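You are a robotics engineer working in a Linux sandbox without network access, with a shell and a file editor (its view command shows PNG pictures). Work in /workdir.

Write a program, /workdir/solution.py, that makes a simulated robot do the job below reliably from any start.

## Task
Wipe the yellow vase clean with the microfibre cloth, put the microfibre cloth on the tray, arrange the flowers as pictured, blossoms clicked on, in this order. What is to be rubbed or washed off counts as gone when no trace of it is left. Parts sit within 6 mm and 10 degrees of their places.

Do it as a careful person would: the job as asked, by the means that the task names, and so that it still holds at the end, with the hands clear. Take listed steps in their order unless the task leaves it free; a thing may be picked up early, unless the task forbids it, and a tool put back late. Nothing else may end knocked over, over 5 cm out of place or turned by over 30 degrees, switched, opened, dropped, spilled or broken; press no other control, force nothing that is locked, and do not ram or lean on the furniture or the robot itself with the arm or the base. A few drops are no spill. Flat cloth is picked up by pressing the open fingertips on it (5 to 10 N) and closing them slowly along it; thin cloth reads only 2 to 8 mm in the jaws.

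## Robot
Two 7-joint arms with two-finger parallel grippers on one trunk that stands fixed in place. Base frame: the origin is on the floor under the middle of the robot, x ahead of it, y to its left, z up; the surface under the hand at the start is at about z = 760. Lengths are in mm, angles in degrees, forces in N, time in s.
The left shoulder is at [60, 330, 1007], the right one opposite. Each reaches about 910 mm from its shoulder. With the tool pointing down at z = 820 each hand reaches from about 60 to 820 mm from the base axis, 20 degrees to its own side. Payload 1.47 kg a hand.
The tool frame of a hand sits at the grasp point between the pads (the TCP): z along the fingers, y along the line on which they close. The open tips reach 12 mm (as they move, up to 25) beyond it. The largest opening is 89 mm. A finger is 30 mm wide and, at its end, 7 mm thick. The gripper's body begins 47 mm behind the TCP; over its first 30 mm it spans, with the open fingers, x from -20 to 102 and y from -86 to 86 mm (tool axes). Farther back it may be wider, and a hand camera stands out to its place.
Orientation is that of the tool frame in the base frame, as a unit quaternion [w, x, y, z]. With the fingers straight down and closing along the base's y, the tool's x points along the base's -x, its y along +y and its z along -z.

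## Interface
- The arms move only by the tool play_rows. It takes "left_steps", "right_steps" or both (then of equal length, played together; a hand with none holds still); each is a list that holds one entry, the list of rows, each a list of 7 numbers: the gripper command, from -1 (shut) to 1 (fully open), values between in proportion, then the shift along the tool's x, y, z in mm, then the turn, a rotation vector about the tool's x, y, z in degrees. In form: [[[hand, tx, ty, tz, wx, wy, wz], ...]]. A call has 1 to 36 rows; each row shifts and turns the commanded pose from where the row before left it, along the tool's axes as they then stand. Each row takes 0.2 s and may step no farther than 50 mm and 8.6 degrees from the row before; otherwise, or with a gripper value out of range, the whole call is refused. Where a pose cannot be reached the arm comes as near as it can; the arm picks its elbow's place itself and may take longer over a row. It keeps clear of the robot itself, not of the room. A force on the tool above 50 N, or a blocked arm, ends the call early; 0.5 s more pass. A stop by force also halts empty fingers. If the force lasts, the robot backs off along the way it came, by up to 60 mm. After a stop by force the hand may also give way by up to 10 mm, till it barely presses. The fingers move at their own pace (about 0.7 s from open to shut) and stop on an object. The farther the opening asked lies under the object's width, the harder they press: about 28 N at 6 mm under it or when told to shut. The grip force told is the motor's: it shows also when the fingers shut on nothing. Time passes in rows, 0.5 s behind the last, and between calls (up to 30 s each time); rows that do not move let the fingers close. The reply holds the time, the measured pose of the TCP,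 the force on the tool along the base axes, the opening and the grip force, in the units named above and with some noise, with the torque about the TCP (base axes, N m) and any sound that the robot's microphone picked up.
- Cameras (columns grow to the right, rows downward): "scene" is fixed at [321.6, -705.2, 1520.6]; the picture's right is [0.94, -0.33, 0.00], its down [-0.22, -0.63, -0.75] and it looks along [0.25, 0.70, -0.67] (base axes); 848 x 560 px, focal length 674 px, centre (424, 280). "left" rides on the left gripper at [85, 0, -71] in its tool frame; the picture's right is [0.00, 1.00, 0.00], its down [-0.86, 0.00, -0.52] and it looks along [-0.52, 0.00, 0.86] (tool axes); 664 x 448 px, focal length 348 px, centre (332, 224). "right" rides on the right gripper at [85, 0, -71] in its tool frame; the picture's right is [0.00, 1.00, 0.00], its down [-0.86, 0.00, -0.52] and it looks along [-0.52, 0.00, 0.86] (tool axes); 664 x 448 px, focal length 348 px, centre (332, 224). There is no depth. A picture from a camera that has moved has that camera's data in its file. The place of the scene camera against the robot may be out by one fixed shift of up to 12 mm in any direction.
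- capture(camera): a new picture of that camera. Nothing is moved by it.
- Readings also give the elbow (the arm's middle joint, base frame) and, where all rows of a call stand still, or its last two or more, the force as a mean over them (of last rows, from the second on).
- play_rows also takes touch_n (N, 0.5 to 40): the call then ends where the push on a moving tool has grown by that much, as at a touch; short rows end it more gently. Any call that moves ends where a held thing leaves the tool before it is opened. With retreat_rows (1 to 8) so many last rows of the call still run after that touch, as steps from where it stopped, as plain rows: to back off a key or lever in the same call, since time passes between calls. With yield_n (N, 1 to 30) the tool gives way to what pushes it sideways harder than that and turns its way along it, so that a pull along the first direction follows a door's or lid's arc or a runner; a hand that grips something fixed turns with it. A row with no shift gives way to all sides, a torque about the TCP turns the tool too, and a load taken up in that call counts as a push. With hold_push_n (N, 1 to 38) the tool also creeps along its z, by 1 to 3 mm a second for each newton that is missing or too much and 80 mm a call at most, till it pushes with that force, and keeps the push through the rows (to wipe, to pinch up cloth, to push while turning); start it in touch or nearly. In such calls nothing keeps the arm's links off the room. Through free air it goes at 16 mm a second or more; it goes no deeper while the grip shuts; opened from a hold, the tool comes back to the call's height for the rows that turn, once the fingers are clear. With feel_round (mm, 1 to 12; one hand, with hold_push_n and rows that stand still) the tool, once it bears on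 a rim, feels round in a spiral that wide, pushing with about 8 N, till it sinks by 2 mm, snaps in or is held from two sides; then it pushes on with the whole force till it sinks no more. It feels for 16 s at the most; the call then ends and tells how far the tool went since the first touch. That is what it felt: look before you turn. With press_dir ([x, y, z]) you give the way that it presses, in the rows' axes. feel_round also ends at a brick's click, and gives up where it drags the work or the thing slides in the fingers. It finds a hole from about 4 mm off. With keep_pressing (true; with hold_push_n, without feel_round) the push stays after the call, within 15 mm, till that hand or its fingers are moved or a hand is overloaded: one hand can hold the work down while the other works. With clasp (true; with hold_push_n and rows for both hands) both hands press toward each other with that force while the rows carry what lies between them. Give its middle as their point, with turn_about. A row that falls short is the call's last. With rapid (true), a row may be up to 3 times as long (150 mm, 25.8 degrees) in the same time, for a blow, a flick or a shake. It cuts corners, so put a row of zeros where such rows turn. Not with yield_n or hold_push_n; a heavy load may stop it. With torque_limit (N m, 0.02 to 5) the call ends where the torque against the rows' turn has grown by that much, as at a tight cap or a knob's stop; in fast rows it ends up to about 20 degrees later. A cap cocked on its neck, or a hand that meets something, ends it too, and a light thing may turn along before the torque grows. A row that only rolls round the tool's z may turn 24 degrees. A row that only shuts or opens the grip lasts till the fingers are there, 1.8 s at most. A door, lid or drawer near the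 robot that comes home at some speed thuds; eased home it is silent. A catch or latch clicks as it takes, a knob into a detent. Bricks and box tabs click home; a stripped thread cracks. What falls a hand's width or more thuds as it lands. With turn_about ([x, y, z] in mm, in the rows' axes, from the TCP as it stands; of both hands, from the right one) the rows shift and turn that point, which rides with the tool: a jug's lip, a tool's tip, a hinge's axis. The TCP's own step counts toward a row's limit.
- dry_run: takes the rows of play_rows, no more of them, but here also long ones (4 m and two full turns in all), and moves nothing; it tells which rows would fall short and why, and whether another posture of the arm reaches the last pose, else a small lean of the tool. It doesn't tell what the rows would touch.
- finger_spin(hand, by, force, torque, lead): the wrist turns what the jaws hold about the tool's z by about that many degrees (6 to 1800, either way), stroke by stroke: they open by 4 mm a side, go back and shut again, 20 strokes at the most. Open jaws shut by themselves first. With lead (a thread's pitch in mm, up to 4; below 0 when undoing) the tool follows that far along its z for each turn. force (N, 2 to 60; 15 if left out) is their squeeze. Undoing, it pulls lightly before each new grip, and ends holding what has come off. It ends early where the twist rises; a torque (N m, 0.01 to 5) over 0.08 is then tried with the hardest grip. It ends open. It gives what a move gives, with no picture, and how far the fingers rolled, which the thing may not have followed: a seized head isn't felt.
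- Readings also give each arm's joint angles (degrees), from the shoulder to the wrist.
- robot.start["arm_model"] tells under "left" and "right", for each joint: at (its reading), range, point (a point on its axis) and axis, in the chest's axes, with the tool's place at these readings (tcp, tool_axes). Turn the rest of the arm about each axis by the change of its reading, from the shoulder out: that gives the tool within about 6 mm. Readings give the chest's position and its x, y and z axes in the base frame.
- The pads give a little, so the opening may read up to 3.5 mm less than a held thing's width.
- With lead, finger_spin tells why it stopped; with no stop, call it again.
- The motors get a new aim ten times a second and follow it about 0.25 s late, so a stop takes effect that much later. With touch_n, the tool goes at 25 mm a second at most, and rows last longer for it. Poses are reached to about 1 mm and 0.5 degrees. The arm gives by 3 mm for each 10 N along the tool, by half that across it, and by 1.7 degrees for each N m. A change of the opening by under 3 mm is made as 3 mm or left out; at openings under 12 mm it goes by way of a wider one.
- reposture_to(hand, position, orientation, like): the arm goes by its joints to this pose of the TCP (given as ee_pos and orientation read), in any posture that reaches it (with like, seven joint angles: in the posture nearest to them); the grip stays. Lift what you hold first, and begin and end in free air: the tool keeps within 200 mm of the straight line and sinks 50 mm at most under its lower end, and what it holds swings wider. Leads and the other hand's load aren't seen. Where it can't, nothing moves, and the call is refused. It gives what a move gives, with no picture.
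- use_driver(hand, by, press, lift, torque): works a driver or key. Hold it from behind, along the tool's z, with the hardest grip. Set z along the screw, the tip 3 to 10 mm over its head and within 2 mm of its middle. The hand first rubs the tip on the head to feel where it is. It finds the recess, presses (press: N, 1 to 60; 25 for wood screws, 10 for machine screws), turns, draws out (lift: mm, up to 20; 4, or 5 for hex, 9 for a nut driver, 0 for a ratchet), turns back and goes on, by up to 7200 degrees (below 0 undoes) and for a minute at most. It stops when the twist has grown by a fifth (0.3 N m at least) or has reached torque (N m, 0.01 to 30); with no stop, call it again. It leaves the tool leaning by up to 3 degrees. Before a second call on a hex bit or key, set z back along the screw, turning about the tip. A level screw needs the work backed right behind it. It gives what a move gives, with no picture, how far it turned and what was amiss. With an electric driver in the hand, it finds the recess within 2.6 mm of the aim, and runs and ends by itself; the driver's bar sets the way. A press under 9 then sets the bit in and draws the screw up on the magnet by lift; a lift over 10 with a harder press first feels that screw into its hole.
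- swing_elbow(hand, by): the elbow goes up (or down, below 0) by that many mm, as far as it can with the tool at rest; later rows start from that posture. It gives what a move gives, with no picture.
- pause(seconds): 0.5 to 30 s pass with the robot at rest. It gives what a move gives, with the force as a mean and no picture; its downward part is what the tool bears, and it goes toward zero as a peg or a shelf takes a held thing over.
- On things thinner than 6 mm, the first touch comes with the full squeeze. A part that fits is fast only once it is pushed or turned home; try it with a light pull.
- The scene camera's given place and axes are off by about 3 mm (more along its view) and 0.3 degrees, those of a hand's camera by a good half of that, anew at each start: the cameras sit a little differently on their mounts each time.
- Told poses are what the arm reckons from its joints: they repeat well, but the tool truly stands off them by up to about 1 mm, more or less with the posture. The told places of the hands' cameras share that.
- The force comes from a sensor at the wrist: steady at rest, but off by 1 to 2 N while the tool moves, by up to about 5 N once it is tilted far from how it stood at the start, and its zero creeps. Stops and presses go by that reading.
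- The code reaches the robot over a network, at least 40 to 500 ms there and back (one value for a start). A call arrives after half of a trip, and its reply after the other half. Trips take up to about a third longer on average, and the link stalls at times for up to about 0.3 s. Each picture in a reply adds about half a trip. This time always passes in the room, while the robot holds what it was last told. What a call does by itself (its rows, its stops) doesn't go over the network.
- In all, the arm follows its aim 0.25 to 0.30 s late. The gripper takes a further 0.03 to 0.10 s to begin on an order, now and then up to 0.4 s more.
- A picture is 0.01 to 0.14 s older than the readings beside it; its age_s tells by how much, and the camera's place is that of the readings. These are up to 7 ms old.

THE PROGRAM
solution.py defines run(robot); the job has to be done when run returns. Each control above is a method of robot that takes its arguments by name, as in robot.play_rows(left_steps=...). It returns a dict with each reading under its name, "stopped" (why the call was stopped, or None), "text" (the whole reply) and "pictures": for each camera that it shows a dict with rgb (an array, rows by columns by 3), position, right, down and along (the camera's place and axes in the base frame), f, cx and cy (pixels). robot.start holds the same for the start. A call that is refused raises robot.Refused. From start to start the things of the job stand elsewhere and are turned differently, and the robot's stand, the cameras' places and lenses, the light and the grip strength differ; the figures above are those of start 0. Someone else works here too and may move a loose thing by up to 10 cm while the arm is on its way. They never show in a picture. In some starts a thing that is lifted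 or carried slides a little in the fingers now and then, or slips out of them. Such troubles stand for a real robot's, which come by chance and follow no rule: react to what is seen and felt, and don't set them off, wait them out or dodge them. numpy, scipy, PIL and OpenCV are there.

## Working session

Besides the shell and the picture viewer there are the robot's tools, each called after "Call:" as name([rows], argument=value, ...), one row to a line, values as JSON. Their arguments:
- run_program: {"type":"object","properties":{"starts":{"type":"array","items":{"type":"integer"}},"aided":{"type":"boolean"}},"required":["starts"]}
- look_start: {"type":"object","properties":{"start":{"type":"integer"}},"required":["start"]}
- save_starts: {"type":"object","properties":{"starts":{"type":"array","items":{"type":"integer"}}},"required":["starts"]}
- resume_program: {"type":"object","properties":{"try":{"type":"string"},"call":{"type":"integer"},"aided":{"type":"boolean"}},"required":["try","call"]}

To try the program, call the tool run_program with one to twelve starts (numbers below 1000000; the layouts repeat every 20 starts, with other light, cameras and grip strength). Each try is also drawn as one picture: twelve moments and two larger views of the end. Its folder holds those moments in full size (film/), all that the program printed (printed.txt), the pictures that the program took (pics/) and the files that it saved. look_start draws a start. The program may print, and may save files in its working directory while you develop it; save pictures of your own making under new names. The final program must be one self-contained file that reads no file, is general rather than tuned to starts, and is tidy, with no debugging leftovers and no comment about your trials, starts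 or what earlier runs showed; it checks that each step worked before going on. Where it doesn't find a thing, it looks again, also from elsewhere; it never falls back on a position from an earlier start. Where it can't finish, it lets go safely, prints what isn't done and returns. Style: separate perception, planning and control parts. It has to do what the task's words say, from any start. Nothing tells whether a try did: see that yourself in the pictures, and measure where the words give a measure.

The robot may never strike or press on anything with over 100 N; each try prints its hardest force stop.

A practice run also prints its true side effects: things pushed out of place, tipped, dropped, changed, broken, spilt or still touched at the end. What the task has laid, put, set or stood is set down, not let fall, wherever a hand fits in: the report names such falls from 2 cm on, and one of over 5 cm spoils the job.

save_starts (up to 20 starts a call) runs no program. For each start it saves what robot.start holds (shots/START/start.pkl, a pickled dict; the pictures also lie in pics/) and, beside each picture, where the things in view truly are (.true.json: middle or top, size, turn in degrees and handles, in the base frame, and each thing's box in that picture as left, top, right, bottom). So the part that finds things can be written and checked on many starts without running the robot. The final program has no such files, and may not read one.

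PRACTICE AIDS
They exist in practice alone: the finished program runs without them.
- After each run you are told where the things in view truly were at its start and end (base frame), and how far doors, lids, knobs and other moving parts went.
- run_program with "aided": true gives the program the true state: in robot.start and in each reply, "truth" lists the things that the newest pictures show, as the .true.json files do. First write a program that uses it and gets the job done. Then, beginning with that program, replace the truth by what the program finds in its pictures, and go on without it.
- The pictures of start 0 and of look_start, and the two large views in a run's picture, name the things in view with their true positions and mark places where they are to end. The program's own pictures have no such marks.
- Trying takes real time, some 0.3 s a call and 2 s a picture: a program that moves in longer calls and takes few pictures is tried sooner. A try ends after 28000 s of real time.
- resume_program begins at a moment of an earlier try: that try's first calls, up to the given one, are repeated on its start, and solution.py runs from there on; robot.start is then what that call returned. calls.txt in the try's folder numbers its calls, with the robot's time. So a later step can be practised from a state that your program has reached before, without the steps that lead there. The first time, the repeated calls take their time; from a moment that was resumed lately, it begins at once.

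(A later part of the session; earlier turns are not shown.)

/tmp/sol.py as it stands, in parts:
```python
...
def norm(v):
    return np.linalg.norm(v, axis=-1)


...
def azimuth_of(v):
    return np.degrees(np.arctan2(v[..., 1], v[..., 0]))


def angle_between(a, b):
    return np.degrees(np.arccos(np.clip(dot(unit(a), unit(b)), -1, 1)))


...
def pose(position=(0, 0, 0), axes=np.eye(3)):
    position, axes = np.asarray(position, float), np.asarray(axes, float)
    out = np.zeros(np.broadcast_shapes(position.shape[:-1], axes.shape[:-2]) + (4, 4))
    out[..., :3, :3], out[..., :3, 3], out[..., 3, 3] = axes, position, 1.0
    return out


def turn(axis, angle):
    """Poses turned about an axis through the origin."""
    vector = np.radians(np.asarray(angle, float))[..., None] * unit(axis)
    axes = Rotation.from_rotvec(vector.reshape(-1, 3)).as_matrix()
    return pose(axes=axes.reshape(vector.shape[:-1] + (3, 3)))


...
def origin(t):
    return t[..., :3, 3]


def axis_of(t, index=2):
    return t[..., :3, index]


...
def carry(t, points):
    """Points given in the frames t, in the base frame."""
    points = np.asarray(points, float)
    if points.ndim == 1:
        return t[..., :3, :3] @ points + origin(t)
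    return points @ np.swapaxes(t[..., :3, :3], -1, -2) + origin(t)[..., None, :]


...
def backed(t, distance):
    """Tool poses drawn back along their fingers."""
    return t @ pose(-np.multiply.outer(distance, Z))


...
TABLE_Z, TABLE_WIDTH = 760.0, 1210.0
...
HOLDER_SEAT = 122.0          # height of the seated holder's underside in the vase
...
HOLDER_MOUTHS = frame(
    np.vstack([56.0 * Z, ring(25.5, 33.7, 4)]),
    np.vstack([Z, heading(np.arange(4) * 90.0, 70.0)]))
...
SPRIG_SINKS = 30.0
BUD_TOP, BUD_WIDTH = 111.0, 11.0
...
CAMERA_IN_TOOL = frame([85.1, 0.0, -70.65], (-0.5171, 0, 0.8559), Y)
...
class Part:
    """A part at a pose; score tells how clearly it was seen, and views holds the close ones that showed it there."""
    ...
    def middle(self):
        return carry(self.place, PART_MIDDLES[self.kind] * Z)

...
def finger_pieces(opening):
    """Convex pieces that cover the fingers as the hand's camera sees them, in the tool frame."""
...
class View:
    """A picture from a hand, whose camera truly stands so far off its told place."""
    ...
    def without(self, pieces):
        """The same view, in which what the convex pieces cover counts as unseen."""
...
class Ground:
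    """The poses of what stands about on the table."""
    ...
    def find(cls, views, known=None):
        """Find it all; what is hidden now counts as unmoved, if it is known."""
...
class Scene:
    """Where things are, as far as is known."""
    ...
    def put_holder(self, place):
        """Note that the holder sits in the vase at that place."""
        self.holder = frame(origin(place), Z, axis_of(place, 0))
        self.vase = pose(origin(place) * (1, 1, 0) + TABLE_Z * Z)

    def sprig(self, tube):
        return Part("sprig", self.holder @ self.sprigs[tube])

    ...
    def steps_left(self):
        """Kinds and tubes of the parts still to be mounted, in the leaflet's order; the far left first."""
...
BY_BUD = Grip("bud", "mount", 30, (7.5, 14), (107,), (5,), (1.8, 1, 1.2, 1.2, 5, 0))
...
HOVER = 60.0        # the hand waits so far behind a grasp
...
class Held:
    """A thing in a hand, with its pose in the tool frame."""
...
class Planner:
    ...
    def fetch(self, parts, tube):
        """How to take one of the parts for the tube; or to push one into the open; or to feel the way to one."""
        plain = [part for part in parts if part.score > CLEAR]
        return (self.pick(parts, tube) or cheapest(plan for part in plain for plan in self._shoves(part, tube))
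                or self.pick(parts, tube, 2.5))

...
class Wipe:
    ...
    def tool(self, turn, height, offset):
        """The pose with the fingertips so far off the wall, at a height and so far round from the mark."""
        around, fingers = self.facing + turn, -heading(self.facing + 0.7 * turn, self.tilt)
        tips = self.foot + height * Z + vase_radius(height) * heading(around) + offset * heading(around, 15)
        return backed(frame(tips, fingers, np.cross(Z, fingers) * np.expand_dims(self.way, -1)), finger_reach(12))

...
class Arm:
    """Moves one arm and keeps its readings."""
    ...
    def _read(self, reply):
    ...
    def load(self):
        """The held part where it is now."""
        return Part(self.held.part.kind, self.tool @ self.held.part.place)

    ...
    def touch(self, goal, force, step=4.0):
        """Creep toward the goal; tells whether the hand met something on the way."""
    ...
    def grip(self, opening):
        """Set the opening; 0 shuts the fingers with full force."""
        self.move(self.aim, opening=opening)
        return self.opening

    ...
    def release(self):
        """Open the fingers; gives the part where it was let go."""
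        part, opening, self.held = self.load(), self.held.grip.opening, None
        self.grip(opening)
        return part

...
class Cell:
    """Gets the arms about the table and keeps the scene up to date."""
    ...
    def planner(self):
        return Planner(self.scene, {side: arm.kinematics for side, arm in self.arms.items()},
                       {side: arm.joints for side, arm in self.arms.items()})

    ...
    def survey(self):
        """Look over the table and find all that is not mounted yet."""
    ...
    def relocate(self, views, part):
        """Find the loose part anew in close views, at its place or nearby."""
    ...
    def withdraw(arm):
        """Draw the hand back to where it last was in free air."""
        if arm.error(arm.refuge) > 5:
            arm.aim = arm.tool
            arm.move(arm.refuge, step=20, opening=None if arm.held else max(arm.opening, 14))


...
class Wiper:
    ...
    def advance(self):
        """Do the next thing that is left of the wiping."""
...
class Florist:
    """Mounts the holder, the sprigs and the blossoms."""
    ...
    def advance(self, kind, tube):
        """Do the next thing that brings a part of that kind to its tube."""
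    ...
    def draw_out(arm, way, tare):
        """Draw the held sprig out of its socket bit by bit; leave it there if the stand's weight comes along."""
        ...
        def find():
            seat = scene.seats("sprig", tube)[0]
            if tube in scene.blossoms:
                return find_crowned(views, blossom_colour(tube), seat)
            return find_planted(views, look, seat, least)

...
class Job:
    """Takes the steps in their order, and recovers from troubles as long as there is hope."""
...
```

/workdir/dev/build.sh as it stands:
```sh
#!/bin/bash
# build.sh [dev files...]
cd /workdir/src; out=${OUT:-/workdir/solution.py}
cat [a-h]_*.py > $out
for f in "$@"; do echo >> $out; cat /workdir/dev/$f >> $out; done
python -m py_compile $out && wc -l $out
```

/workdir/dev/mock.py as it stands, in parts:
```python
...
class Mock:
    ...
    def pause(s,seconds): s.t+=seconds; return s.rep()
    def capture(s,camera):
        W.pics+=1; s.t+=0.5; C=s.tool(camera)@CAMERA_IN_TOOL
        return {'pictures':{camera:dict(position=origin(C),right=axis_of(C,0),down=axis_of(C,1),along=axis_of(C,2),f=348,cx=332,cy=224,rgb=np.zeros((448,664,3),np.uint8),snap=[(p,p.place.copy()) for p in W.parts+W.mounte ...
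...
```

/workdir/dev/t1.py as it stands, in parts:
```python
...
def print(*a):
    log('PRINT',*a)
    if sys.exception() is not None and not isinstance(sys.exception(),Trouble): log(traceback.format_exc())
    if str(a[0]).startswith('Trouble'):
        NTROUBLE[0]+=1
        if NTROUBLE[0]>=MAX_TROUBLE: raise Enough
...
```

```bash
cd /workdir; cat > /tmp/off.py <<'E'
import pickle,json,glob,sys,time
exec(open('/tmp/sol.py').read())
np.set_printoptions(suppress=True,precision=1)
from PIL import Image
D='runs/031_start3016/pics/'
def pic(i):
    f=glob.glob(D+'%03d_*.json'%i); f=[x for x in f if 'scene' not in x] 
    return {x.split('_')[-1][:-5]:dict(json.load(open(x)),rgb=np.array(Image.open(x[:-5]+'.png').convert('RGB'))) for x in f}
start=pickle.load(open('shots/16/start.pkl','rb'))
class R: pass
R.start=start
cell=Cell(R)
def view(i,opening=88):
    (side,p),=pic(i).items()
    v=View(p,cell.arms[side].camera_offset)
    return v.without([carry(v.tool,piece) for piece in finger_pieces(opening)])
first=[view(i) for i in (5,7,9,12,18,20,23,25)]
cell.overview=lambda:first
cell.survey(); sc=cell.scene
print('stand',origin(sc.ground.stand),azimuth_of(axis_of(sc.ground.stand,0)))
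for p in sc.loose: print(p.kind,round(p.score,2),p.middle(),'tilt',round(angle_between(axis_of(p.place),Z)),axis_of(p.place).round(2).tolist())
pickle.dump(sc,open('/tmp/sc0.pkl','wb'))
part=min((p for p in sc.loose if p.kind=='sprig'),key=lambda p:norm(p.middle()-(528,-19,831)))
cell.relocate([view(i,30) for i in (273,275,277)],part)
print('relocated',part.score,part.middle(),angle_between(axis_of(part.place),Z),axis_of(part.place).round(2).tolist(),carry(part.place,BUD_TOP*Z),origin(sc.ground.stand))
E
cat > /tmp/off2.py <<'E'
exec(open('/tmp/off.py').read().split('first=')[0])
first=[view(i) for i in (5,7,9,12,18,20,23,25)]
sc=cell.scene=Scene(Ground.find(first,None),None)
sc.put_holder(pose((431,117,TABLE_Z+HOLDER_SEAT))@turn(Z,149.0))
for t in range(5): sc.sprigs[t]=HOLDER_MOUTHS[t]@pose(-SPRIG_SINKS*Z)
left=min(range(1,5),key=lambda t:norm(sc.sprig(t).middle()-(412,83,942)))
sc.blossoms=set(range(5))-{left}
for ids in ((1224,1226,1228,1230,1234,1236,1238,1240),(1203,1205,1207,1209,1215,1217,1219,1221)):
    vs=[view(i,22) for i in ids]; cell.overview=lambda:vs
    cell.survey()
    print('stand',origin(sc.ground.stand),'holder',origin(sc.holder))
    for p in sc.loose: print(p.kind,round(p.score,2),p.middle(),'tilt',round(angle_between(axis_of(p.place),Z)),axis_of(p.place).round(2).tolist())
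pickle.dump((sc,left),open('/tmp/sc1.pkl','wb'))
t=time.time(); pl=cell.planner().fetch([p for p in sc.loose if p.kind=='pink'],left); print(pl and (pl.side,pl.grip.name,pl.cost,pl.way),time.time()-t)
E
export OMP_NUM_THREADS=1; (timeout 200 python /tmp/off.py > /tmp/o1.txt 2>&1 &  timeout 200 python /tmp/off2.py > /tmp/o2.txt 2>&1; wait); cat /tmp/o1.txt /tmp/o2.txt
```

```text
stand [438.3 -91.1 760. ] -0.4131104524393199
holder 0.53 [ 287.9 -217.8  788.3] tilt 1 [0.0, 0.01, 1.0]
sprig 0.54 [ 444.2 -288.7  772.8] tilt 80 [-0.18, -0.97, 0.18]
sprig 0.51 [475.3 -38.5 787.3] tilt 79 [0.98, -0.0, 0.19]
sprig 0.5 [595.4 -91.2 775.2] tilt 83 [-0.03, 0.99, 0.11]
sprig 0.3 [529.1 -18.4 840.9] tilt 3 [0.01, 0.06, 1.0]
white 0.47 [ 458.8 -180.8  784.1] tilt 1 [-0.0, -0.01, 1.0]
white 0.25 [608.8 303.4 777.2] tilt 74 [-0.12, 0.96, 0.27]
white 0.23 [857.3 261.9 776.5] tilt 68 [0.44, -0.81, 0.38]
pink 0.51 [330.3  78.4 773.1] tilt 1 [0.01, 0.01, 1.0]
pink 0.51 [284.5  15.4 774.7] tilt 1 [0.02, 0.01, 1.0]
pink 0.48 [404.6  39.4 772.1] tilt 1 [0.0, -0.02, 1.0]
pink 0.42 [264.7 -77.7 773.3] tilt 1 [0.02, 0.02, 1.0]
relocated 0.6854495945546785 [528.1 -18.6 831.1] 2.9596326300204363 [-0.03, 0.04, 1.0] [526.6 -16.4 883. ] [439.6 -90.9 760. ]
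stand [438.3 -91.1 760. ] holder [431. 117. 882.]
pink 0.35 [399.   57.5 772.5] tilt 72 [-0.11, 0.94, 0.31]
stand [438.3 -91.1 760. ] holder [431. 117. 882.]
pink 0.36 [399.5  58.1 772.1] tilt 71 [-0.1, 0.94, 0.32]
('left', 'tips', np.float64(10.806914207992783), array([-34.6,  20. ,   0. ])) 6.292407274246216
```

```bash
cd /workdir; cat > dev/jam.py <<'E'
import pickle
np.set_printoptions(suppress=True,precision=1)
class Enough(BaseException): pass
def run(robot):
    class Rb:
        start=pickle.load(open('/workdir/shots/16/start.pkl','rb'))
        def __getattr__(s,n): return getattr(robot,n)
    job=Job(Rb()); cell=job.cell
    now=robot.pause(seconds=0.5)
    for side,arm in cell.arms.items():
        c=robot.capture(camera=side); arm._read({**now,**c}); arm.aim=arm.refuge=arm.tool
        arm.camera_offset=origin(arm.tool@CAMERA_IN_TOOL)-c['pictures'][side]['position']
    def stand(t):
        print(t,[(x['name'][:5],x['centre'],x.get('tilt')) for x in robot.capture(camera='left')['truth'] if x['name']=='flower stand'])
    arm=cell.arms['left']; arm.command=-1.0; cell.arms['right'].command=-0.5
    arm.held=Held(Part('sprig',pose()),BY_BUD); arm.refuge=backed(arm.aim,HOVER)
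    w=Arm.weigh
    def weigh(s): r=w(s); print(' weigh',r,origin(s.tool)); return r
    Arm.weigh=weigh
    go=arm.go; arm.go=lambda *g,**k:go(backed(arm.aim,25),step=25)
    try: Florist.draw_out(arm,-axis_of(arm.tool),0.1); print('no jam'); arm.touch(backed(arm.refuge,-HOVER),6); arm.release()
    except Trouble as t: print(t,origin(arm.tool))
    del arm.go
    cell.withdraw(arm); stand('after jam')
    sc=cell.scene=pickle.load(open('/workdir/dev/sc0.pkl','rb'))
    sc=cell.scene=Scene(Ground(**sc['ground']),None,np.array([676,184,760.]),[Part(k,p,s) for k,p,s in sc['loose']])
    sc.put_holder(pose((428,126,TABLE_Z+HOLDER_SEAT))@turn(Z,136.0))
    t1=min(range(1,5),key=lambda t:norm(carry(sc.holder@HOLDER_MOUTHS[t],20*Z)-(455,153,943)))
    for t in (0,t1): sc.sprigs[t]=HOLDER_MOUTHS[t]@pose(-SPRIG_SINKS*Z)
    rel=Cell.relocate
    def relocate(s,v,p): rel(s,v,p); print(' relocate',round(p.score,2),p.middle(),angle_between(axis_of(p.place),Z))
    Cell.relocate=relocate
    for n in range(5):
        kind,tube=sc.steps_left()[0]
        held=any(a.held for a in cell.arms.values())
        try: job.florist.advance(kind,tube)
        except Trouble as t: print('Trouble',t)
        print('step',kind,tube,'held',[bool(a.held) for a in cell.arms.values()],list(sc.sprigs))
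        if not held and arm.held: stand('after pick')
        if arm.held and len(sc.sprigs)==3: break
E
cat > /tmp/conv.py <<'E'
import pickle,dataclasses
exec(open('/tmp/sol.py').read())
sc=pickle.load(open('/tmp/sc0.pkl','rb'))
print(dataclasses.is_dataclass(sc.ground),list(vars(sc.ground)),[f.name for f in dataclasses.fields(Part)])
loose=[(p.kind,p.place,p.score) for p in sc.loose if p.kind in('pink','white') and p.score>0.3]+[('sprig',pose((x,y,772.)),0.4) for x,y in((527,-21),(527,-91))]
pickle.dump(dict(ground=vars(sc.ground),loose=loose),open('dev/sc0.pkl','wb'))
E
python /tmp/conv.py; dev/build.sh jam.py
```

```text
True ['table', 'stand', 'tray', 'leaflet', 'bottle'] ['kind', 'place', 'score', 'views', 'visits']
2823 /workdir/solution.py
```

Call:
resume_program(try="031_start3016", call=248, aided=true)

```text
start 3016: the program ran to its end; ended at 482 s after 84 calls; force stops 0; side effects: posy sprig1 is still touched; picture: runs/034_start3016/film.png
truly, at the start (base frame, mm): microfibre cloth middle [660.0, 216.0, 775.0], its own corners [[600.0, 276.0, 768.0], [598.0, 266.0, 774.0], [590.0, 264.0, 780.0], [606.0, 277.0, 785.0]], 27% lying open; yellow vase middle [433.0, 135.0, 832.0], turned -83.0 degrees; tray top [697.0, 184.0, 765.0], turned -87.0 degrees; stem holder middle [290.0, -218.0, 788.0], turned 73.0 degrees; sprig middle [528.0, -19.0, 831.0], turned -90.0 degrees; sprig middle [528.0, -89.0, 831.0], turned -90.0 degrees; sprig middle [595.0, -89.0, 773.0], turned -142.0 degrees; sprig middle [477.0, -36.0, 785.0], turned 89.0 degrees; sprig middle [447.0, -289.0, 773.0], turned 26.0 degrees; white blossom middle [461.0, -179.0, 783.0], turned 77.0 degrees; pink blossom middle [406.0, 39.0, 771.0], turned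 -73.0 degrees; pink blossom middle [286.0, 15.0, 771.0], turned -65.0 degrees; pink blossom middle [331.0, 78.0, 771.0], turned -105.0 degrees; pink blossom middle [268.0, -76.0, 771.0], turned 3.0 degrees; flower stand middle [440.0, -90.0, 780.0], turned -90.0 degrees; oleander posy leaflet middle [744.0, -199.0, 893.0], turned -90.0 degrees
truly, at the end (base frame, mm): microfibre cloth middle [676.0, 184.0, 783.0], its own corners [[683.0, 244.0, 768.0], [664.0, 236.0, 768.0], [657.0, 238.0, 768.0], [639.0, 251.0, 791.0]], 20% lying open; yellow vase middle [429.0, 128.0, 832.0], turned -92.0 degrees; stem holder middle [429.0, 126.0, 910.0], turned 136.0 degrees; sprig middle [519.0, -100.0, 891.0], turned -92.0 degrees; sprig middle [475.0, -37.0, 783.0], turned 81.0 degrees; white blossom middle [458.0, -180.0, 783.0], turned 80.0 degrees; pink blossom middle [407.0, 40.0, 771.0], turned -72.0 degrees; pink blossom middle [286.0, 15.0, 771.0], turned -65.0 degrees; pink blossom middle [331.0, 78.0, 771.0], turned -105.0 degrees; pink blossom middle [268.0, -76.0, 771.0], turned 3.0 degrees; flower stand middle [433.0, -93.0, 780.0], turned -88.0 degrees; oleander posy leaflet middle [744.0, -199.0, 893.0], turned -90.0 degrees; tray middle [697.0, 184.0, 772.0], turned -87.0 degrees
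truly, parts that move: nozzle turns from 0 (shut) to 90 (open) degrees: 0 at the start, 0 to 0 on the way, 0 at the end; trigger turns from 0 (shut) to 22 (open) degrees: -0 at the start, -0 to -0 on the way, -0 at the end
 weigh 3.0 [545.3 -17.7 921.3]
the sprig jams in its socket [543.1 -20.7 907.8]
after jam [('flowe', [433.0, -93.0, 780.0], 0)]
 relocate 0.71 [519.1 -19.4 831.2] 5.001858051425901
 weigh -0.1 [516.5  -8.6 958.8]
 weigh 0.3 [517.9 -13.3 904.9]
 weigh 0.2 [517.7 -12.8 911.1]
 weigh 0.3 [517.6 -11.9 919.3]
 weigh 0.1 [516.7 -10.5 933.2]
step sprig 1 held [True, False] [0, 4]
after pick [('flowe', [433.0, -93.0, 780.0], 0)]
step sprig 1 held [False, False] [0, 4, 1]
 relocate 0.56 [520.  -95.5 831.2] 4.911560086935539
 weigh -0.0 [ 517.6 -106.3  958.6]
 weigh 0.2 [ 518.9 -101.8  904.6]
 weigh 0.1 [ 518.5 -102.7  910.9]
 weigh 0.5 [ 518.5 -102.4  919.2]
 weigh -0.2 [ 518.1 -104.   933. ]
step sprig 3 held [True, False] [0, 4, 1]
after pick [('flowe', [433.0, -93.0, 780.0], 0)]
```

```bash
cd /workdir; cp solution_run030.py solution.py; cat runs/034_start3016/printed.txt | cut -c1-200
```

```text
 weigh 3.0 [545.3 -17.7 921.3]
the sprig jams in its socket [543.1 -20.7 907.8]
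after jam [('flowe', [433.0, -93.0, 780.0], 0)]
 relocate 0.71 [519.1 -19.4 831.2] 5.001858051425901
 weigh -0.1 [516.5  -8.6 958.8]
 weigh 0.3 [517.9 -13.3 904.9]
 weigh 0.2 [517.7 -12.8 911.1]
 weigh 0.3 [517.6 -11.9 919.3]
 weigh 0.1 [516.7 -10.5 933.2]
step sprig 1 held [True, False] [0, 4]
after pick [('flowe', [433.0, -93.0, 780.0], 0)]
step sprig 1 held [False, False] [0, 4, 1]
 relocate 0.56 [520.  -95.5 831.2] 4.911560086935539
 weigh -0.0 [ 517.6 -106.3  958.6]
 weigh 0.2 [ 518.9 -101.8  904.6]
 weigh 0.1 [ 518.5 -102.7  910.9]
 weigh 0.5 [ 518.5 -102.4  919.2]
 weigh -0.2 [ 518.1 -104.   933. ]
step sprig 3 held [True, False] [0, 4, 1]
after pick [('flowe', [433.0, -93.0, 780.0], 0)]
```

```bash
cd /workdir; python dev/lint.py; dev/build.sh; cp solution.py solution_final.py; cp -r src src_bak13; diff solution_run030.py solution.py; awk 'length>120' solution.py | wc -l
```

```text
2782 /workdir/solution.py
177a178
> SOCKET_DEPTH = 28.0
755c756,761
<         """Lift the part's pose out of the surface that it lies on."""
---
>         """Lift the part's pose out of the surface that it lies on; a sprig over a socket has its stem in that."""
>         if part.is_standing_sprig():
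>             top = carry(part.place, BUD_TOP * Z)
>             stem = min(top - carry(self.stand, STAND_SOCKETS - SOCKET_DEPTH / 2 * Z), key=norm)
>             if angle_between(stem, Z) < 13:
>                 part.place = frame(top - BUD_TOP * unit(stem), stem, axis_of(part.place, 0))
1875a1882
>         self.force = np.array(reply[f"{self.side}_wrist_force"], float)
1945a1953,1957
>     def weigh(self):
>         """The downward force on the resting tool."""
>         self.move(self.aim, self.aim)
>         return -self.force[2]
> 
2413a2426
>         tare = arm.weigh() if part.is_standing_sprig() else None
2417a2431,2433
>         lifted = shifted(arm.aim, lift_of(part))
>         if tare is not None:
>             self.draw_out(arm, axis_of(part.place), tare)
2420,2421c2436,2437
<         arm.refuge = shifted(arm.aim, lift_of(part))
<         arm.go(arm.refuge, step=20)
---
>         arm.refuge = lifted
>         arm.go(lifted, step=20)
2429a2446,2456
> 
>     @staticmethod
>     def draw_out(arm, way, tare):
>         """Draw the held sprig out of its socket bit by bit; leave it there if the stand's weight comes along."""
>         start = arm.aim
>         for height in (6, 12, 20, SOCKET_DEPTH + 6):
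>             arm.go(shifted(start, height * way), step=4)
>             if arm.weigh() - tare > 1.5:
>                 arm.touch(start, 6)
>                 arm.release()
>                 raise Trouble("the sprig jams in its socket")
0
```

Call:
run_program(starts=[4005,4014,4016,4036,4001,4003,4008,4011,4017,4019])

```text
start 4005: the program ran to its end; ended at 1181 s after 699 calls; force stops 0; side effects: none; picture: runs/035_start4005/film.png
truly, at the start (base frame, mm): microfibre cloth middle [718.0, 266.0, 775.0], its own corners [[665.0, 331.0, 768.0], [662.0, 322.0, 774.0], [654.0, 320.0, 780.0], [670.0, 332.0, 785.0]], 27% lying open; yellow vase middle [488.0, 224.0, 832.0], turned -88.0 degrees; tray top [753.0, 231.0, 765.0], turned -92.0 degrees; stem holder middle [324.0, -120.0, 788.0], turned -66.0 degrees; sprig middle [523.0, -67.0, 831.0], turned 108.0 degrees; sprig middle [630.0, 24.0, 773.0], turned 0.0 degrees; sprig middle [646.0, -54.0, 772.0], turned 38.0 degrees; sprig middle [318.0, 136.0, 772.0], turned 136.0 degrees; sprig middle [463.0, -156.0, 777.0], turned 57.0 degrees; white blossom middle [425.0, -61.0, 783.0], turned 151.0 degrees; pink blossom middle [317.0, -3.0, 771.0], turned -77.0 degrees; pink blossom middle [523.0, 104.0, 771.0], turned -108.0 degrees; pink blossom middle [435.0, 52.0, 783.0], turned -173.0 degrees; pink blossom middle [359.0, 58.0, 771.0], turned -41.0 degrees; flower stand middle [490.0, -40.0, 780.0], turned -90.0 degrees
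truly, at the end (base frame, mm): microfibre cloth middle [739.0, 231.0, 782.0], its own corners [[749.0, 295.0, 768.0], [729.0, 285.0, 768.0], [721.0, 287.0, 768.0], [703.0, 301.0, 793.0]], 21% lying open; yellow vase middle [494.0, 217.0, 832.0], turned -89.0 degrees; tray top [753.0, 231.0, 765.0], turned -92.0 degrees; stem holder middle [496.0, 218.0, 910.0], turned -42.0 degrees; sprig middle [495.0, 217.0, 967.0], turned 126.0 degrees; sprig middle [470.0, 189.0, 942.0], turned -80.0 degrees; sprig middle [468.0, 244.0, 942.0], turned 104.0 degrees; sprig middle [521.0, 245.0, 943.0], turned -109.0 degrees; sprig middle [523.0, 193.0, 943.0], turned 157.0 degrees; white blossom middle [493.0, 213.0, 1029.0], turned 175.0 degrees; pink blossom middle [450.0, 258.0, 1001.0], turned -43.0 degrees; pink blossom middle [541.0, 175.0, 1000.0], turned -114.0 degrees; pink blossom middle [537.0, 262.0, 1001.0], turned -140.0 degrees; pink blossom middle [456.0, 171.0, 1000.0], turned -41.0 degrees
truly, parts that move: nozzle turns from 0 (shut) to 90 (open) degrees: 0 at the start, 0 to 0 on the way, 0 at the end
Trouble: the left hand shut to 0.0 mm on the sprig's bud.
Trouble: the left hand shut to 0.0 mm on the sprig's bud.
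Done.

start 4014: the program ran to its end; ended at 1040 s after 785 calls; force stops 0; side effects: none; picture: runs/035_start4014/film.png
truly, at the start (base frame, mm): microfibre cloth middle [660.0, 183.0, 775.0], its own corners [[601.0, 245.0, 768.0], [599.0, 235.0, 774.0], [591.0, 233.0, 780.0], [606.0, 245.0, 785.0]], 27% lying open; yellow vase middle [430.0, 84.0, 832.0], turned -104.0 degrees; tray top [697.0, 152.0, 765.0], turned -88.0 degrees; stem holder middle [279.0, -215.0, 788.0], turned 101.0 degrees; sprig middle [342.0, -6.0, 771.0], turned 99.0 degrees; sprig middle [529.0, -174.0, 785.0], turned 66.0 degrees; sprig middle [540.0, -330.0, 771.0], turned 6.0 degrees; sprig middle [472.0, -168.0, 831.0], turned -12.0 degrees; sprig middle [434.0, -302.0, 771.0], turned -38.0 degrees; white blossom middle [315.0, 79.0, 771.0], turned -114.0 degrees; pink blossom middle [300.0, -102.0, 771.0], turned 80.0 degrees; pink blossom middle [369.0, -98.0, 783.0], turned 28.0 degrees; pink blossom middle [471.0, -20.0, 771.0], turned 99.0 degrees; pink blossom middle [276.0, 2.0, 771.0], turned -86.0 degrees; flower stand middle [440.0, -140.0, 780.0], turned -90.0 degrees
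truly, at the end (base frame, mm): microfibre cloth middle [701.0, 134.0, 786.0], its own corners [[712.0, 113.0, 768.0], [683.0, 212.0, 768.0], [698.0, 221.0, 768.0], [720.0, 208.0, 777.0]], 22% lying open; yellow vase middle [434.0, 77.0, 832.0], turned -87.0 degrees; stem holder middle [435.0, 79.0, 910.0], turned 133.0 degrees; sprig middle [408.0, 54.0, 943.0], turned 44.0 degrees; sprig middle [461.0, 52.0, 942.0], turned 55.0 degrees; sprig middle [463.0, 106.0, 942.0], turned 62.0 degrees; sprig middle [434.0, 77.0, 967.0], turned -2.0 degrees; sprig middle [408.0, 107.0, 942.0], turned -158.0 degrees; white blossom middle [431.0, 74.0, 1029.0], turned -101.0 degrees; pink blossom middle [477.0, 35.0, 1000.0], turned 83.0 degrees; pink blossom middle [480.0, 123.0, 999.0], turned 59.0 degrees; pink blossom middle [389.0, 35.0, 999.0], turned -124.0 degrees; pink blossom middle [393.0, 124.0, 1001.0], turned -52.0 degrees
truly, parts that move: nozzle turns from 0 (shut) to 90 (open) degrees: 0 at the start, 0 to 0 on the way, 0 at the end
Trouble: the sprig has slipped out of the right hand.
Done.

start 4016: the program ran to its end; ended at 1043 s after 795 calls; force stops 0; side effects: none; picture: runs/035_start4016/film.png
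truly, at the start (base frame, mm): microfibre cloth middle [660.0, 216.0, 775.0], its own corners [[600.0, 276.0, 768.0], [598.0, 266.0, 774.0], [590.0, 264.0, 780.0], [606.0, 277.0, 785.0]], 27% lying open; yellow vase middle [433.0, 135.0, 832.0], turned -83.0 degrees; tray top [697.0, 184.0, 765.0], turned -87.0 degrees; stem holder middle [290.0, -218.0, 788.0], turned 73.0 degrees; sprig middle [528.0, -19.0, 831.0], turned -90.0 degrees; sprig middle [528.0, -89.0, 831.0], turned -90.0 degrees; sprig middle [595.0, -89.0, 773.0], turned -142.0 degrees; sprig middle [477.0, -36.0, 785.0], turned 89.0 degrees; sprig middle [447.0, -289.0, 773.0], turned 26.0 degrees; white blossom middle [461.0, -179.0, 783.0], turned 77.0 degrees; pink blossom middle [406.0, 39.0, 771.0], turned -73.0 degrees; pink blossom middle [286.0, 15.0, 771.0], turned -65.0 degrees; pink blossom middle [331.0, 78.0, 771.0], turned -105.0 degrees; pink blossom middle [268.0, -76.0, 771.0], turned 3.0 degrees; flower stand middle [440.0, -90.0, 780.0], turned -90.0 degrees; oleander posy leaflet middle [744.0, -199.0, 893.0], turned -90.0 degrees
truly, at the end (base frame, mm): microfibre cloth middle [682.0, 186.0, 782.0], its own corners [[698.0, 247.0, 768.0], [673.0, 235.0, 768.0], [649.0, 241.0, 768.0], [648.0, 253.0, 791.0]], 21% lying open; yellow vase middle [432.0, 128.0, 832.0], turned -85.0 degrees; tray top [697.0, 184.0, 765.0], turned -87.0 degrees; stem holder middle [433.0, 129.0, 910.0], turned 130.0 degrees; sprig middle [434.0, 130.0, 967.0], turned -109.0 degrees; sprig middle [461.0, 155.0, 942.0], turned 148.0 degrees; sprig middle [456.0, 100.0, 943.0], turned -160.0 degrees; sprig middle [405.0, 105.0, 943.0], turned 83.0 degrees; sprig middle [407.0, 158.0, 942.0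], turned 173.0 degrees; white blossom middle [437.0, 134.0, 1029.0], turned 84.0 degrees; pink blossom middle [392.0, 175.0, 1001.0], turned -48.0 degrees; pink blossom middle [482.0, 169.0, 1000.0], turned -36.0 degrees; pink blossom middle [472.0, 80.0, 1000.0], turned -105.0 degrees; pink blossom middle [388.0, 89.0, 1001.0], turned 34.0 degrees
truly, parts that move: nozzle turns from 0 (shut) to 90 (open) degrees: 0 at the start, 0 to 0 on the way, 0 at the end
Trouble: the sprig does not find its seat.
Trouble: the left hand does not arrive.
Trouble: the sprig does not find its seat.
Trouble: the sprig does not find its seat.
Done.

start 4036: the program ran to its end; ended at 873 s after 674 calls; force stops 0; side effects: none; picture: runs/035_start4036/film.png
truly, at the start (base frame, mm): microfibre cloth middle [660.0, 216.0, 775.0], its own corners [[600.0, 276.0, 768.0], [598.0, 266.0, 774.0], [590.0, 264.0, 780.0], [606.0, 277.0, 785.0]], 27% lying open; yellow vase middle [433.0, 135.0, 832.0], turned -83.0 degrees; tray top [697.0, 184.0, 765.0], turned -87.0 degrees; stem holder middle [290.0, -218.0, 788.0], turned 73.0 degrees; sprig middle [528.0, -19.0, 831.0], turned -90.0 degrees; sprig middle [528.0, -89.0, 831.0], turned -90.0 degrees; sprig middle [595.0, -89.0, 773.0], turned -142.0 degrees; sprig middle [477.0, -36.0, 785.0], turned 89.0 degrees; sprig middle [447.0, -289.0, 773.0], turned 26.0 degrees; white blossom middle [461.0, -179.0, 783.0], turned 77.0 degrees; pink blossom middle [406.0, 39.0, 771.0], turned -73.0 degrees; pink blossom middle [286.0, 15.0, 771.0], turned -65.0 degrees; pink blossom middle [331.0, 78.0, 771.0], turned -105.0 degrees; pink blossom middle [268.0, -76.0, 771.0], turned 3.0 degrees; flower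 stand middle [440.0, -90.0, 780.0], turned -90.0 degrees; spray head middle [807.0, 251.0, 890.0], turned -175.0 degrees
truly, at the end (base frame, mm): microfibre cloth middle [687.0, 185.0, 782.0], its own corners [[688.0, 253.0, 768.0], [677.0, 241.0, 768.0], [670.0, 237.0, 770.0], [651.0, 252.0, 782.0]], 22% lying open; yellow vase middle [435.0, 137.0, 832.0], turned -90.0 degrees; tray top [697.0, 184.0, 765.0], turned -87.0 degrees; stem holder middle [434.0, 137.0, 910.0], turned 134.0 degrees; sprig middle [432.0, 136.0, 967.0], turned -77.0 degrees; sprig middle [461.0, 163.0, 943.0], turned -58.0 degrees; sprig middle [459.0, 110.0, 943.0], turned -156.0 degrees; sprig middle [407.0, 112.0, 943.0], turned 79.0 degrees; sprig middle [406.0, 165.0, 942.0], turned 177.0 degrees; white blossom middle [429.0, 138.0, 1029.0], turned 88.0 degrees; pink blossom middle [477.0, 91.0, 1000.0], turned -103.0 degrees; pink blossom middle [479.0, 180.0, 1000.0], turned -44.0 degrees; pink blossom middle [390.0, 180.0, 1000.0], turned -87.0 degrees; pink blossom middle [390.0, 96.0, 1001.0], turned 30.0 degrees
truly, parts that move: nozzle turns from 0 (shut) to 90 (open) degrees: 0 at the start, 0 to 0 on the way, 0 at the end
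Trouble: the sprig does not find its seat.
Done.

start 4001: the program ran to its end; ended at 1373 s after 966 calls; force stops 0; side effects: none; picture: runs/035_start4001/film.png
truly, at the start (base frame, mm): microfibre cloth middle [770.0, 241.0, 775.0], its own corners [[716.0, 306.0, 768.0], [713.0, 297.0, 774.0], [705.0, 295.0, 780.0], [722.0, 306.0, 785.0]], 27% lying open; yellow vase middle [541.0, 154.0, 832.0], turned -95.0 degrees; tray top [805.0, 206.0, 765.0], turned -92.0 degrees; stem holder middle [458.0, -224.0, 794.0], turned -99.0 degrees; sprig middle [529.0, -32.0, 785.0], turned 154.0 degrees; sprig middle [650.0, -123.0, 788.0], turned 174.0 degrees; sprig middle [678.0, -225.0, 771.0], turned -47.0 degrees; sprig middle [631.0, -228.0, 774.0], turned -41.0 degrees; sprig middle [414.0, 61.0, 782.0], turned 89.0 degrees; white blossom middle [453.0, -10.0, 783.0], turned -156.0 degrees; pink blossom middle [559.0, 33.0, 771.0], turned 58.0 degrees; pink blossom middle [429.0, 109.0, 771.0], turned 2.0 degrees; pink blossom middle [380.0, -109.0, 771.0], turned -156.0 degrees; pink blossom middle [367.0, 46.0, 771.0], turned -73.0 degrees; flower stand middle [540.0, -90.0, 780.0], turned -90.0 degrees
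truly, at the end (base frame, mm): microfibre cloth middle [730.0, 257.0, 789.0], its own corners [[715.0, 241.0, 768.0], [741.0, 180.0, 768.0], [760.0, 175.0, 768.0], [745.0, 170.0, 772.0]], 19% lying open; yellow vase middle [550.0, 141.0, 832.0], turned -84.0 degrees; tray top [805.0, 206.0, 765.0], turned -92.0 degrees; stem holder middle [552.0, 142.0, 910.0], turned -43.0 degrees; sprig middle [579.0, 115.0, 942.0], turned -59.0 degrees; sprig middle [525.0, 114.0, 942.0], turned -145.0 degrees; sprig middle [579.0, 170.0, 942.0], turned 80.0 degrees; sprig middle [525.0, 167.0, 943.0], turned 1.0 degrees; sprig middle [549.0, 142.0, 967.0], turned 143.0 degrees; white blossom middle [546.0, 139.0, 1029.0], turned -123.0 degrees; pink blossom middle [509.0, 95.0, 1000.0], turned -82.0 degrees; pink blossom middle [507.0, 184.0, 1000.0], turned 16.0 degrees; pink blossom middle [596.0, 100.0, 1001.0], turned 86.0 degrees; pink blossom middle [597.0, 187.0, 999.0], turned 21.0 degrees
truly, parts that move: nozzle turns from 0 (shut) to 90 (open) degrees: 0 at the start, 0 to 0 on the way, 0 at the end; trigger turns from 0 (shut) to 22 (open) degrees: -0 at the start, -0 to -0 on the way, -0 at the end
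Trouble: the sprig has slipped out of the right hand.
Trouble: the sprig has slipped out of the right hand.
Trouble: the sprig does not find its seat.
Done.

start 4003: the program ran to its end; ended at 1242 s after 814 calls; force stops 0; side effects: none; picture: runs/035_start4003/film.png
truly, at the start (base frame, mm): microfibre cloth middle [707.0, 73.0, 775.0], its own corners [[651.0, 137.0, 768.0], [649.0, 127.0, 774.0], [641.0, 125.0, 780.0], [657.0, 137.0, 785.0]], 27% lying open; yellow vase middle [469.0, 7.0, 832.0], turned -78.0 degrees; tray top [743.0, 39.0, 765.0], turned -90.0 degrees; stem holder middle [394.0, -324.0, 800.0], turned 106.0 degrees; sprig middle [532.0, -133.0, 793.0], turned -44.0 degrees; sprig middle [505.0, -439.0, 773.0], turned -54.0 degrees; sprig middle [617.0, -109.0, 775.0], turned 66.0 degrees; sprig middle [472.0, -307.0, 785.0], turned 47.0 degrees; sprig middle [368.0, -69.0, 772.0], turned 27.0 degrees; white blossom middle [522.0, -125.0, 772.0], turned -116.0 degrees; pink blossom middle [373.0, 2.0, 771.0], turned -79.0 degrees; pink blossom middle [325.0, -143.0, 771.0], turned 60.0 degrees; pink blossom middle [538.0, -240.0, 783.0], turned 112.0 degrees; pink blossom middle [448.0, -365.0, 771.0], turned 4.0 degrees; flower stand middle [490.0, -240.0, 780.0], turned -90.0 degrees
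truly, at the end (base frame, mm): microfibre cloth middle [741.0, 32.0, 785.0], its own corners [[785.0, 80.0, 769.0], [664.0, 64.0, 768.0], [655.0, 73.0, 768.0], [671.0, 88.0, 776.0]], 23% lying open; yellow vase middle [450.0, -81.0, 832.0], turned -91.0 degrees; tray top [743.0, 39.0, 765.0], turned -90.0 degrees; stem holder middle [452.0, -80.0, 910.0], turned 131.0 degrees; sprig middle [476.0, -108.0, 943.0], turned 168.0 degrees; sprig middle [480.0, -56.0, 943.0], turned -105.0 degrees; sprig middle [427.0, -53.0, 943.0], turned -46.0 degrees; sprig middle [452.0, -79.0, 967.0], turned 31.0 degrees; sprig middle [424.0, -105.0, 943.0], turned 153.0 degrees; white blossom middle [448.0, -78.0, 1029.0], turned -107.0 degrees; pink blossom middle [405.0, -123.0, 1000.0], turned 175.0 degrees; pink blossom middle [501.0, -39.0, 999.0], turned 41.0 degrees; pink blossom middle [495.0, -127.0, 1000.0], turned 14.0 degrees; pink blossom middle [410.0, -33.0, 999.0], turned 134.0 degrees
truly, parts that move: nozzle turns from 0 (shut) to 90 (open) degrees: 0 at the start, 0 to 0 on the way, 0 at the end
Done.

start 4008: the program ran to its end; ended at 1083 s after 771 calls; force stops 0; side effects: none; picture: runs/035_start4008/film.png
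truly, at the start (base frame, mm): microfibre cloth middle [611.0, 212.0, 775.0], its own corners [[556.0, 277.0, 768.0], [553.0, 267.0, 774.0], [545.0, 265.0, 780.0], [561.0, 277.0, 785.0]], 27% lying open; yellow vase middle [375.0, 127.0, 832.0], turned -95.0 degrees; tray top [646.0, 179.0, 765.0], turned -91.0 degrees; stem holder middle [228.0, -204.0, 788.0], turned 81.0 degrees; sprig middle [232.0, -121.0, 775.0], turned 124.0 degrees; sprig middle [482.0, -127.0, 794.0], turned -13.0 degrees; sprig middle [465.0, -60.0, 784.0], turned 147.0 degrees; sprig middle [391.0, -64.0, 792.0], turned 94.0 degrees; sprig middle [442.0, -276.0, 773.0], turned 68.0 degrees; white blossom middle [313.0, -232.0, 771.0], turned 143.0 degrees; pink blossom middle [445.0, -244.0, 771.0], turned -10.0 degrees; pink blossom middle [331.0, -151.0, 783.0], turned -107.0 degrees; pink blossom middle [349.0, -53.0, 783.0], turned -49.0 degrees; pink blossom middle [207.0, 0.0, 771.0], turned -150.0 degrees; flower stand middle [390.0, -90.0, 780.0], turned -90.0 degrees; spray head middle [760.0, 238.0, 890.0], turned -179.0 degrees
truly, at the end (base frame, mm): microfibre cloth middle [631.0, 179.0, 783.0], its own corners [[635.0, 245.0, 768.0], [613.0, 231.0, 767.0], [599.0, 235.0, 768.0], [592.0, 247.0, 790.0]], 21% lying open; yellow vase middle [372.0, 120.0, 832.0], turned -86.0 degrees; tray top [646.0, 179.0, 765.0], turned -91.0 degrees; stem holder middle [374.0, 121.0, 910.0], turned 131.0 degrees; sprig middle [404.0, 146.0, 942.0], turned 0.0 degrees; sprig middle [349.0, 151.0, 942.0], turned 126.0 degrees; sprig middle [347.0, 97.0, 943.0], turned 32.0 degrees; sprig middle [399.0, 92.0, 942.0], turned -82.0 degrees; sprig middle [374.0, 124.0, 967.0], turned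 162.0 degrees; white blossom middle [373.0, 127.0, 1029.0], turned 171.0 degrees; pink blossom middle [417.0, 76.0, 1000.0], turned 45.0 degrees; pink blossom middle [334.0, 168.0, 1001.0], turned -57.0 degrees; pink blossom middle [423.0, 162.0, 1000.0], turned -18.0 degrees; pink blossom middle [325.0, 81.0, 999.0], turned -162.0 degrees
truly, parts that move: nozzle turns from 0 (shut) to 90 (open) degrees: 0 at the start, 0 to 0 on the way, 0 at the end
Trouble: no sprig is seen within reach.
Done.

start 4011: the program ran to its end; ended at 1135 s after 763 calls; force stops 0; side effects: none; picture: runs/035_start4011/film.png
truly, at the start (base frame, mm): microfibre cloth middle [762.0, 284.0, 775.0], its own corners [[708.0, 349.0, 768.0], [705.0, 339.0, 774.0], [697.0, 338.0, 780.0], [714.0, 349.0, 785.0]], 27% lying open; yellow vase middle [538.0, 211.0, 832.0], turned -94.0 degrees; tray top [797.0, 249.0, 765.0], turned -92.0 degrees; stem holder middle [396.0, -150.0, 794.0], turned 73.0 degrees; sprig middle [437.0, 81.0, 776.0], turned 143.0 degrees; sprig middle [585.0, -99.0, 784.0], turned 142.0 degrees; sprig middle [632.0, -10.0, 796.0], turned 114.0 degrees; sprig middle [637.0, 91.0, 777.0], turned 112.0 degrees; sprig middle [707.0, 1.0, 772.0], turned -137.0 degrees; white blossom middle [382.0, -25.0, 771.0], turned 178.0 degrees; pink blossom middle [499.0, 66.0, 783.0], turned 12.0 degrees; pink blossom middle [530.0, -186.0, 771.0], turned -17.0 degrees; pink blossom middle [531.0, -127.0, 783.0], turned -169.0 degrees; pink blossom middle [581.0, -32.0, 783.0], turned -108.0 degrees; flower stand middle [540.0, -40.0, 780.0], turned -90.0 degrees
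truly, at the end (base frame, mm): microfibre cloth middle [793.0, 260.0, 782.0], its own corners [[865.0, 279.0, 775.0], [828.0, 253.0, 774.0], [834.0, 268.0, 781.0], [848.0, 278.0, 804.0]], 19% lying open; yellow vase middle [544.0, 201.0, 832.0], turned -87.0 degrees; tray top [797.0, 249.0, 765.0], turned -92.0 degrees; stem holder middle [545.0, 203.0, 910.0], turned 129.0 degrees; sprig middle [573.0, 227.0, 943.0], turned -136.0 degrees; sprig middle [545.0, 202.0, 967.0], turned 58.0 degrees; sprig middle [523.0, 233.0, 943.0], turned 18.0 degrees; sprig middle [516.0, 181.0, 943.0], turned 95.0 degrees; sprig middle [570.0, 173.0, 942.0], turned -28.0 degrees; white blossom middle [540.0, 199.0, 1029.0], turned -145.0 degrees; pink blossom middle [594.0, 242.0, 1000.0], turned -52.0 degrees; pink blossom middle [586.0, 154.0, 1000.0], turned -15.0 degrees; pink blossom middle [506.0, 251.0, 1000.0], turned -119.0 degrees; pink blossom middle [499.0, 164.0, 1001.0], turned -13.0 degrees
truly, parts that move: trigger turns from 0 (shut) to 22 (open) degrees: -0 at the start, -0 to -0 on the way, -0 at the end
Done.

start 4017: the program ran to its end; ended at 1394 s after 968 calls; force stops 0; side effects: posy bloom3 is still touched; picture: runs/035_start4017/film.png
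truly, at the start (base frame, mm): microfibre cloth middle [628.0, 99.0, 775.0], its own corners [[572.0, 162.0, 768.0], [569.0, 153.0, 774.0], [561.0, 151.0, 780.0], [577.0, 163.0, 785.0]], 28% lying open; yellow vase middle [382.0, 59.0, 832.0], turned -94.0 degrees; tray top [664.0, 65.0, 765.0], turned -90.0 degrees; stem holder middle [255.0, -46.0, 788.0], turned -142.0 degrees; sprig middle [394.0, -287.0, 785.0], turned 59.0 degrees; sprig middle [584.0, -308.0, 772.0], turned 15.0 degrees; sprig middle [578.0, -166.0, 773.0], turned 34.0 degrees; sprig middle [278.0, -260.0, 782.0], turned 149.0 degrees; sprig middle [339.0, -235.0, 785.0], turned 177.0 degrees; white blossom middle [218.0, -136.0, 771.0], turned 113.0 degrees; pink blossom middle [440.0, -46.0, 771.0], turned -15.0 degrees; pink blossom middle [428.0, -359.0, 771.0], turned -172.0 degrees; pink blossom middle [359.0, -60.0, 771.0], turned -173.0 degrees; pink blossom middle [369.0, -343.0, 771.0], turned -169.0 degrees; flower stand middle [390.0, -190.0, 780.0], turned -90.0 degrees; spray head middle [777.0, 126.0, 890.0], turned -178.0 degrees
truly, at the end (base frame, mm): microfibre cloth middle [651.0, 65.0, 782.0], its own corners [[664.0, 129.0, 768.0], [646.0, 121.0, 768.0], [641.0, 115.0, 771.0], [618.0, 133.0, 783.0]], 21% lying open; yellow vase middle [398.0, 150.0, 832.0], turned -101.0 degrees; stem holder middle [397.0, 151.0, 910.0], turned 131.0 degrees; sprig middle [426.0, 177.0, 942.0], turned 111.0 degrees; sprig middle [369.0, 124.0, 942.0], turned -59.0 degrees; sprig middle [421.0, 122.0, 943.0], turned -152.0 degrees; sprig middle [397.0, 151.0, 967.0], turned -110.0 degrees; sprig middle [371.0, 180.0, 942.0], turned 135.0 degrees; white blossom middle [398.0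, 155.0, 1029.0], turned 160.0 degrees; pink blossom middle [446.0, 191.0, 999.0], turned 0.0 degrees; pink blossom middle [438.0, 103.0, 1000.0], turned -128.0 degrees; pink blossom middle [94.0, -33.0, 750.0], turned -11.0 degrees; pink blossom middle [354.0, 198.0, 999.0], turned 147.0 degrees
truly, parts that move: nozzle turns from 0 (shut) to 90 (open) degrees: 0 at the start, 0 to 0 on the way, 0 at the end
Trouble: the sprig is not where it was seen.
Trouble: a flower is not seen in its place.
Trouble: no pink blossom is seen within reach.
Trouble: no pink blossom is seen within reach.
Trouble: no pink blossom is seen within reach.
Trouble: no pink blossom is seen within reach.
Trouble: no pink blossom is seen within reach.
Trouble: no pink blossom is seen within reach.
Trouble: no pink blossom is seen within reach.
Trouble: no pink blossom is seen within reach.
Trouble: no pink blossom is seen within reach.
Trouble: no pink blossom is seen within reach.
Trouble: no pink blossom is seen within reach.
Trouble: no pink blossom is seen within reach.
Trouble: no pink blossom is seen within reach.
Not done: mounting a pink blossom; the click of a pink blossom.

start 4019: the program ran to its end; ended at 927 s after 681 calls; force stops 0; side effects: none; picture: runs/035_start4019/film.png
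truly, at the start (base frame, mm): microfibre cloth middle [660.0, 268.0, 775.0], its own corners [[601.0, 329.0, 768.0], [599.0, 319.0, 774.0], [591.0, 317.0, 780.0], [606.0, 330.0, 785.0]], 27% lying open; yellow vase middle [427.0, 226.0, 832.0], turned -103.0 degrees; tray top [697.0, 237.0, 765.0], turned -87.0 degrees; stem holder middle [392.0, -117.0, 800.0], turned 171.0 degrees; sprig middle [328.0, -10.0, 784.0], turned -110.0 degrees; sprig middle [608.0, 10.0, 772.0], turned -49.0 degrees; sprig middle [574.0, -171.0, 771.0], turned 145.0 degrees; sprig middle [283.0, 80.0, 772.0], turned -177.0 degrees; sprig middle [375.0, -238.0, 773.0], turned -33.0 degrees; white blossom middle [432.0, 44.0, 783.0], turned 160.0 degrees; pink blossom middle [279.0, -168.0, 771.0], turned -65.0 degrees; pink blossom middle [405.0, -22.0, 783.0], turned -90.0 degrees; pink blossom middle [496.0, 40.0, 783.0], turned 123.0 degrees; pink blossom middle [281.0, -113.0, 771.0], turned -82.0 degrees; flower stand middle [440.0, -40.0, 780.0], turned -90.0 degrees; oleander posy leaflet middle [754.0, -157.0, 893.0], turned -94.0 degrees
truly, at the end (base frame, mm): yellow vase middle [424.0, 271.0, 832.0], turned -87.0 degrees; stem holder middle [426.0, 271.0, 910.0], turned -136.0 degrees; sprig middle [452.0, 243.0, 942.0], turned -54.0 degrees; sprig middle [399.0, 244.0, 942.0], turned -59.0 degrees; sprig middle [425.0, 271.0, 967.0], turned 139.0 degrees; sprig middle [400.0, 300.0, 942.0], turned 129.0 degrees; sprig middle [454.0, 297.0, 942.0], turned -16.0 degrees; white blossom middle [423.0, 266.0, 1029.0], turned -156.0 degrees; pink blossom middle [470.0, 225.0, 999.0], turned -9.0 degrees; pink blossom middle [472.0, 313.0, 1000.0], turned -41.0 degrees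; pink blossom middle [382.0, 229.0, 1000.0], turned 120.0 degrees; pink blossom middle [385.0, 317.0, 1000.0], turned -9.0 degrees
truly, parts that move: nozzle turns from 0 (shut) to 90 (open) degrees: 0 at the start, 0 to 0 on the way, 0 at the end; trigger turns from 0 (shut) to 22 (open) degrees: -0 at the start, -0 to -0 on the way, -0 at the end
Done.
```

```bash
cd /workdir; python dev/stain.py 035 4005:490,220 4014:432,80 4016:433,132 4036:434,136 4001:545,148 4003:469,7/450,-81 4008:374,124 4011:541,206 4017:382,59/398,150 4019:427,226/424,271; cp v/m.png v/stain.png
python - <<'E'
import glob,cv2,numpy as np
tiles=[]
for s in (4005,4014,4016,4036,4001,4003,4008,4011,4017,4019):
    im=cv2.imread(f'runs/035_start{s}/film.png')[600:1000,17:623]; im=cv2.resize(im,(500,330),interpolation=cv2.INTER_AREA); cv2.putText(im,str(s),(2,16),0,0.6,(0,0,255),2)
    fs=sorted(glob.glob(f'runs/035_start{s}/pics/*.png'),key=lambda f:int(f.split('/')[-1].split('_')[0]))
    tiles+= [im,cv2.resize(cv2.imread(fs[-1]),(490,330),interpolation=cv2.INTER_AREA)]
cv2.imwrite('v/end.png',np.vstack([np.hstack(tiles[i:i+4]) for i in range(0,20,4)]))
fs=sorted(glob.glob('runs/035_start4017/pics/*.png'),key=lambda f:int(f.split('/')[-1].split('_')[0]))
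print([f.split('/')[-1][:-4] for f in fs[-170:-95]])
E
```

```text
['556_left', '558_left', '560_left', '568_left', '570_left', '572_left', '574_left', '580_left', '582_left', '584_left', '586_left', '596_left', '598_left', '600_left', '602_left', '604_left', '608_left', '610_left', '612_left', '614_left', '619_left', '628_left', '630_left', '632_left', '634_left', '644_left', '646_left', '648_left', '650_left', '653_left', '655_left', '657_left', '660_left', '663_left', '665_left', '667_left', '669_left', '672_left', '674_left', '676_left', '678_left', '680_left', '682_left', '684_left', '686_left', '691_right', '693_right', '696_right', '698_right', '702_right', '704_right', '706_right', '708_right', '715_right', '717_right', '719_right', '721_right', '723_right', '725_right', '731_right', '739_right', '741_right', '743_right', '745_right', '750_right', '752_right', '754_right', '756_right', '762_right', '764_right', '766_right', '768_right', '770_right', '772_right', '778_right']
```

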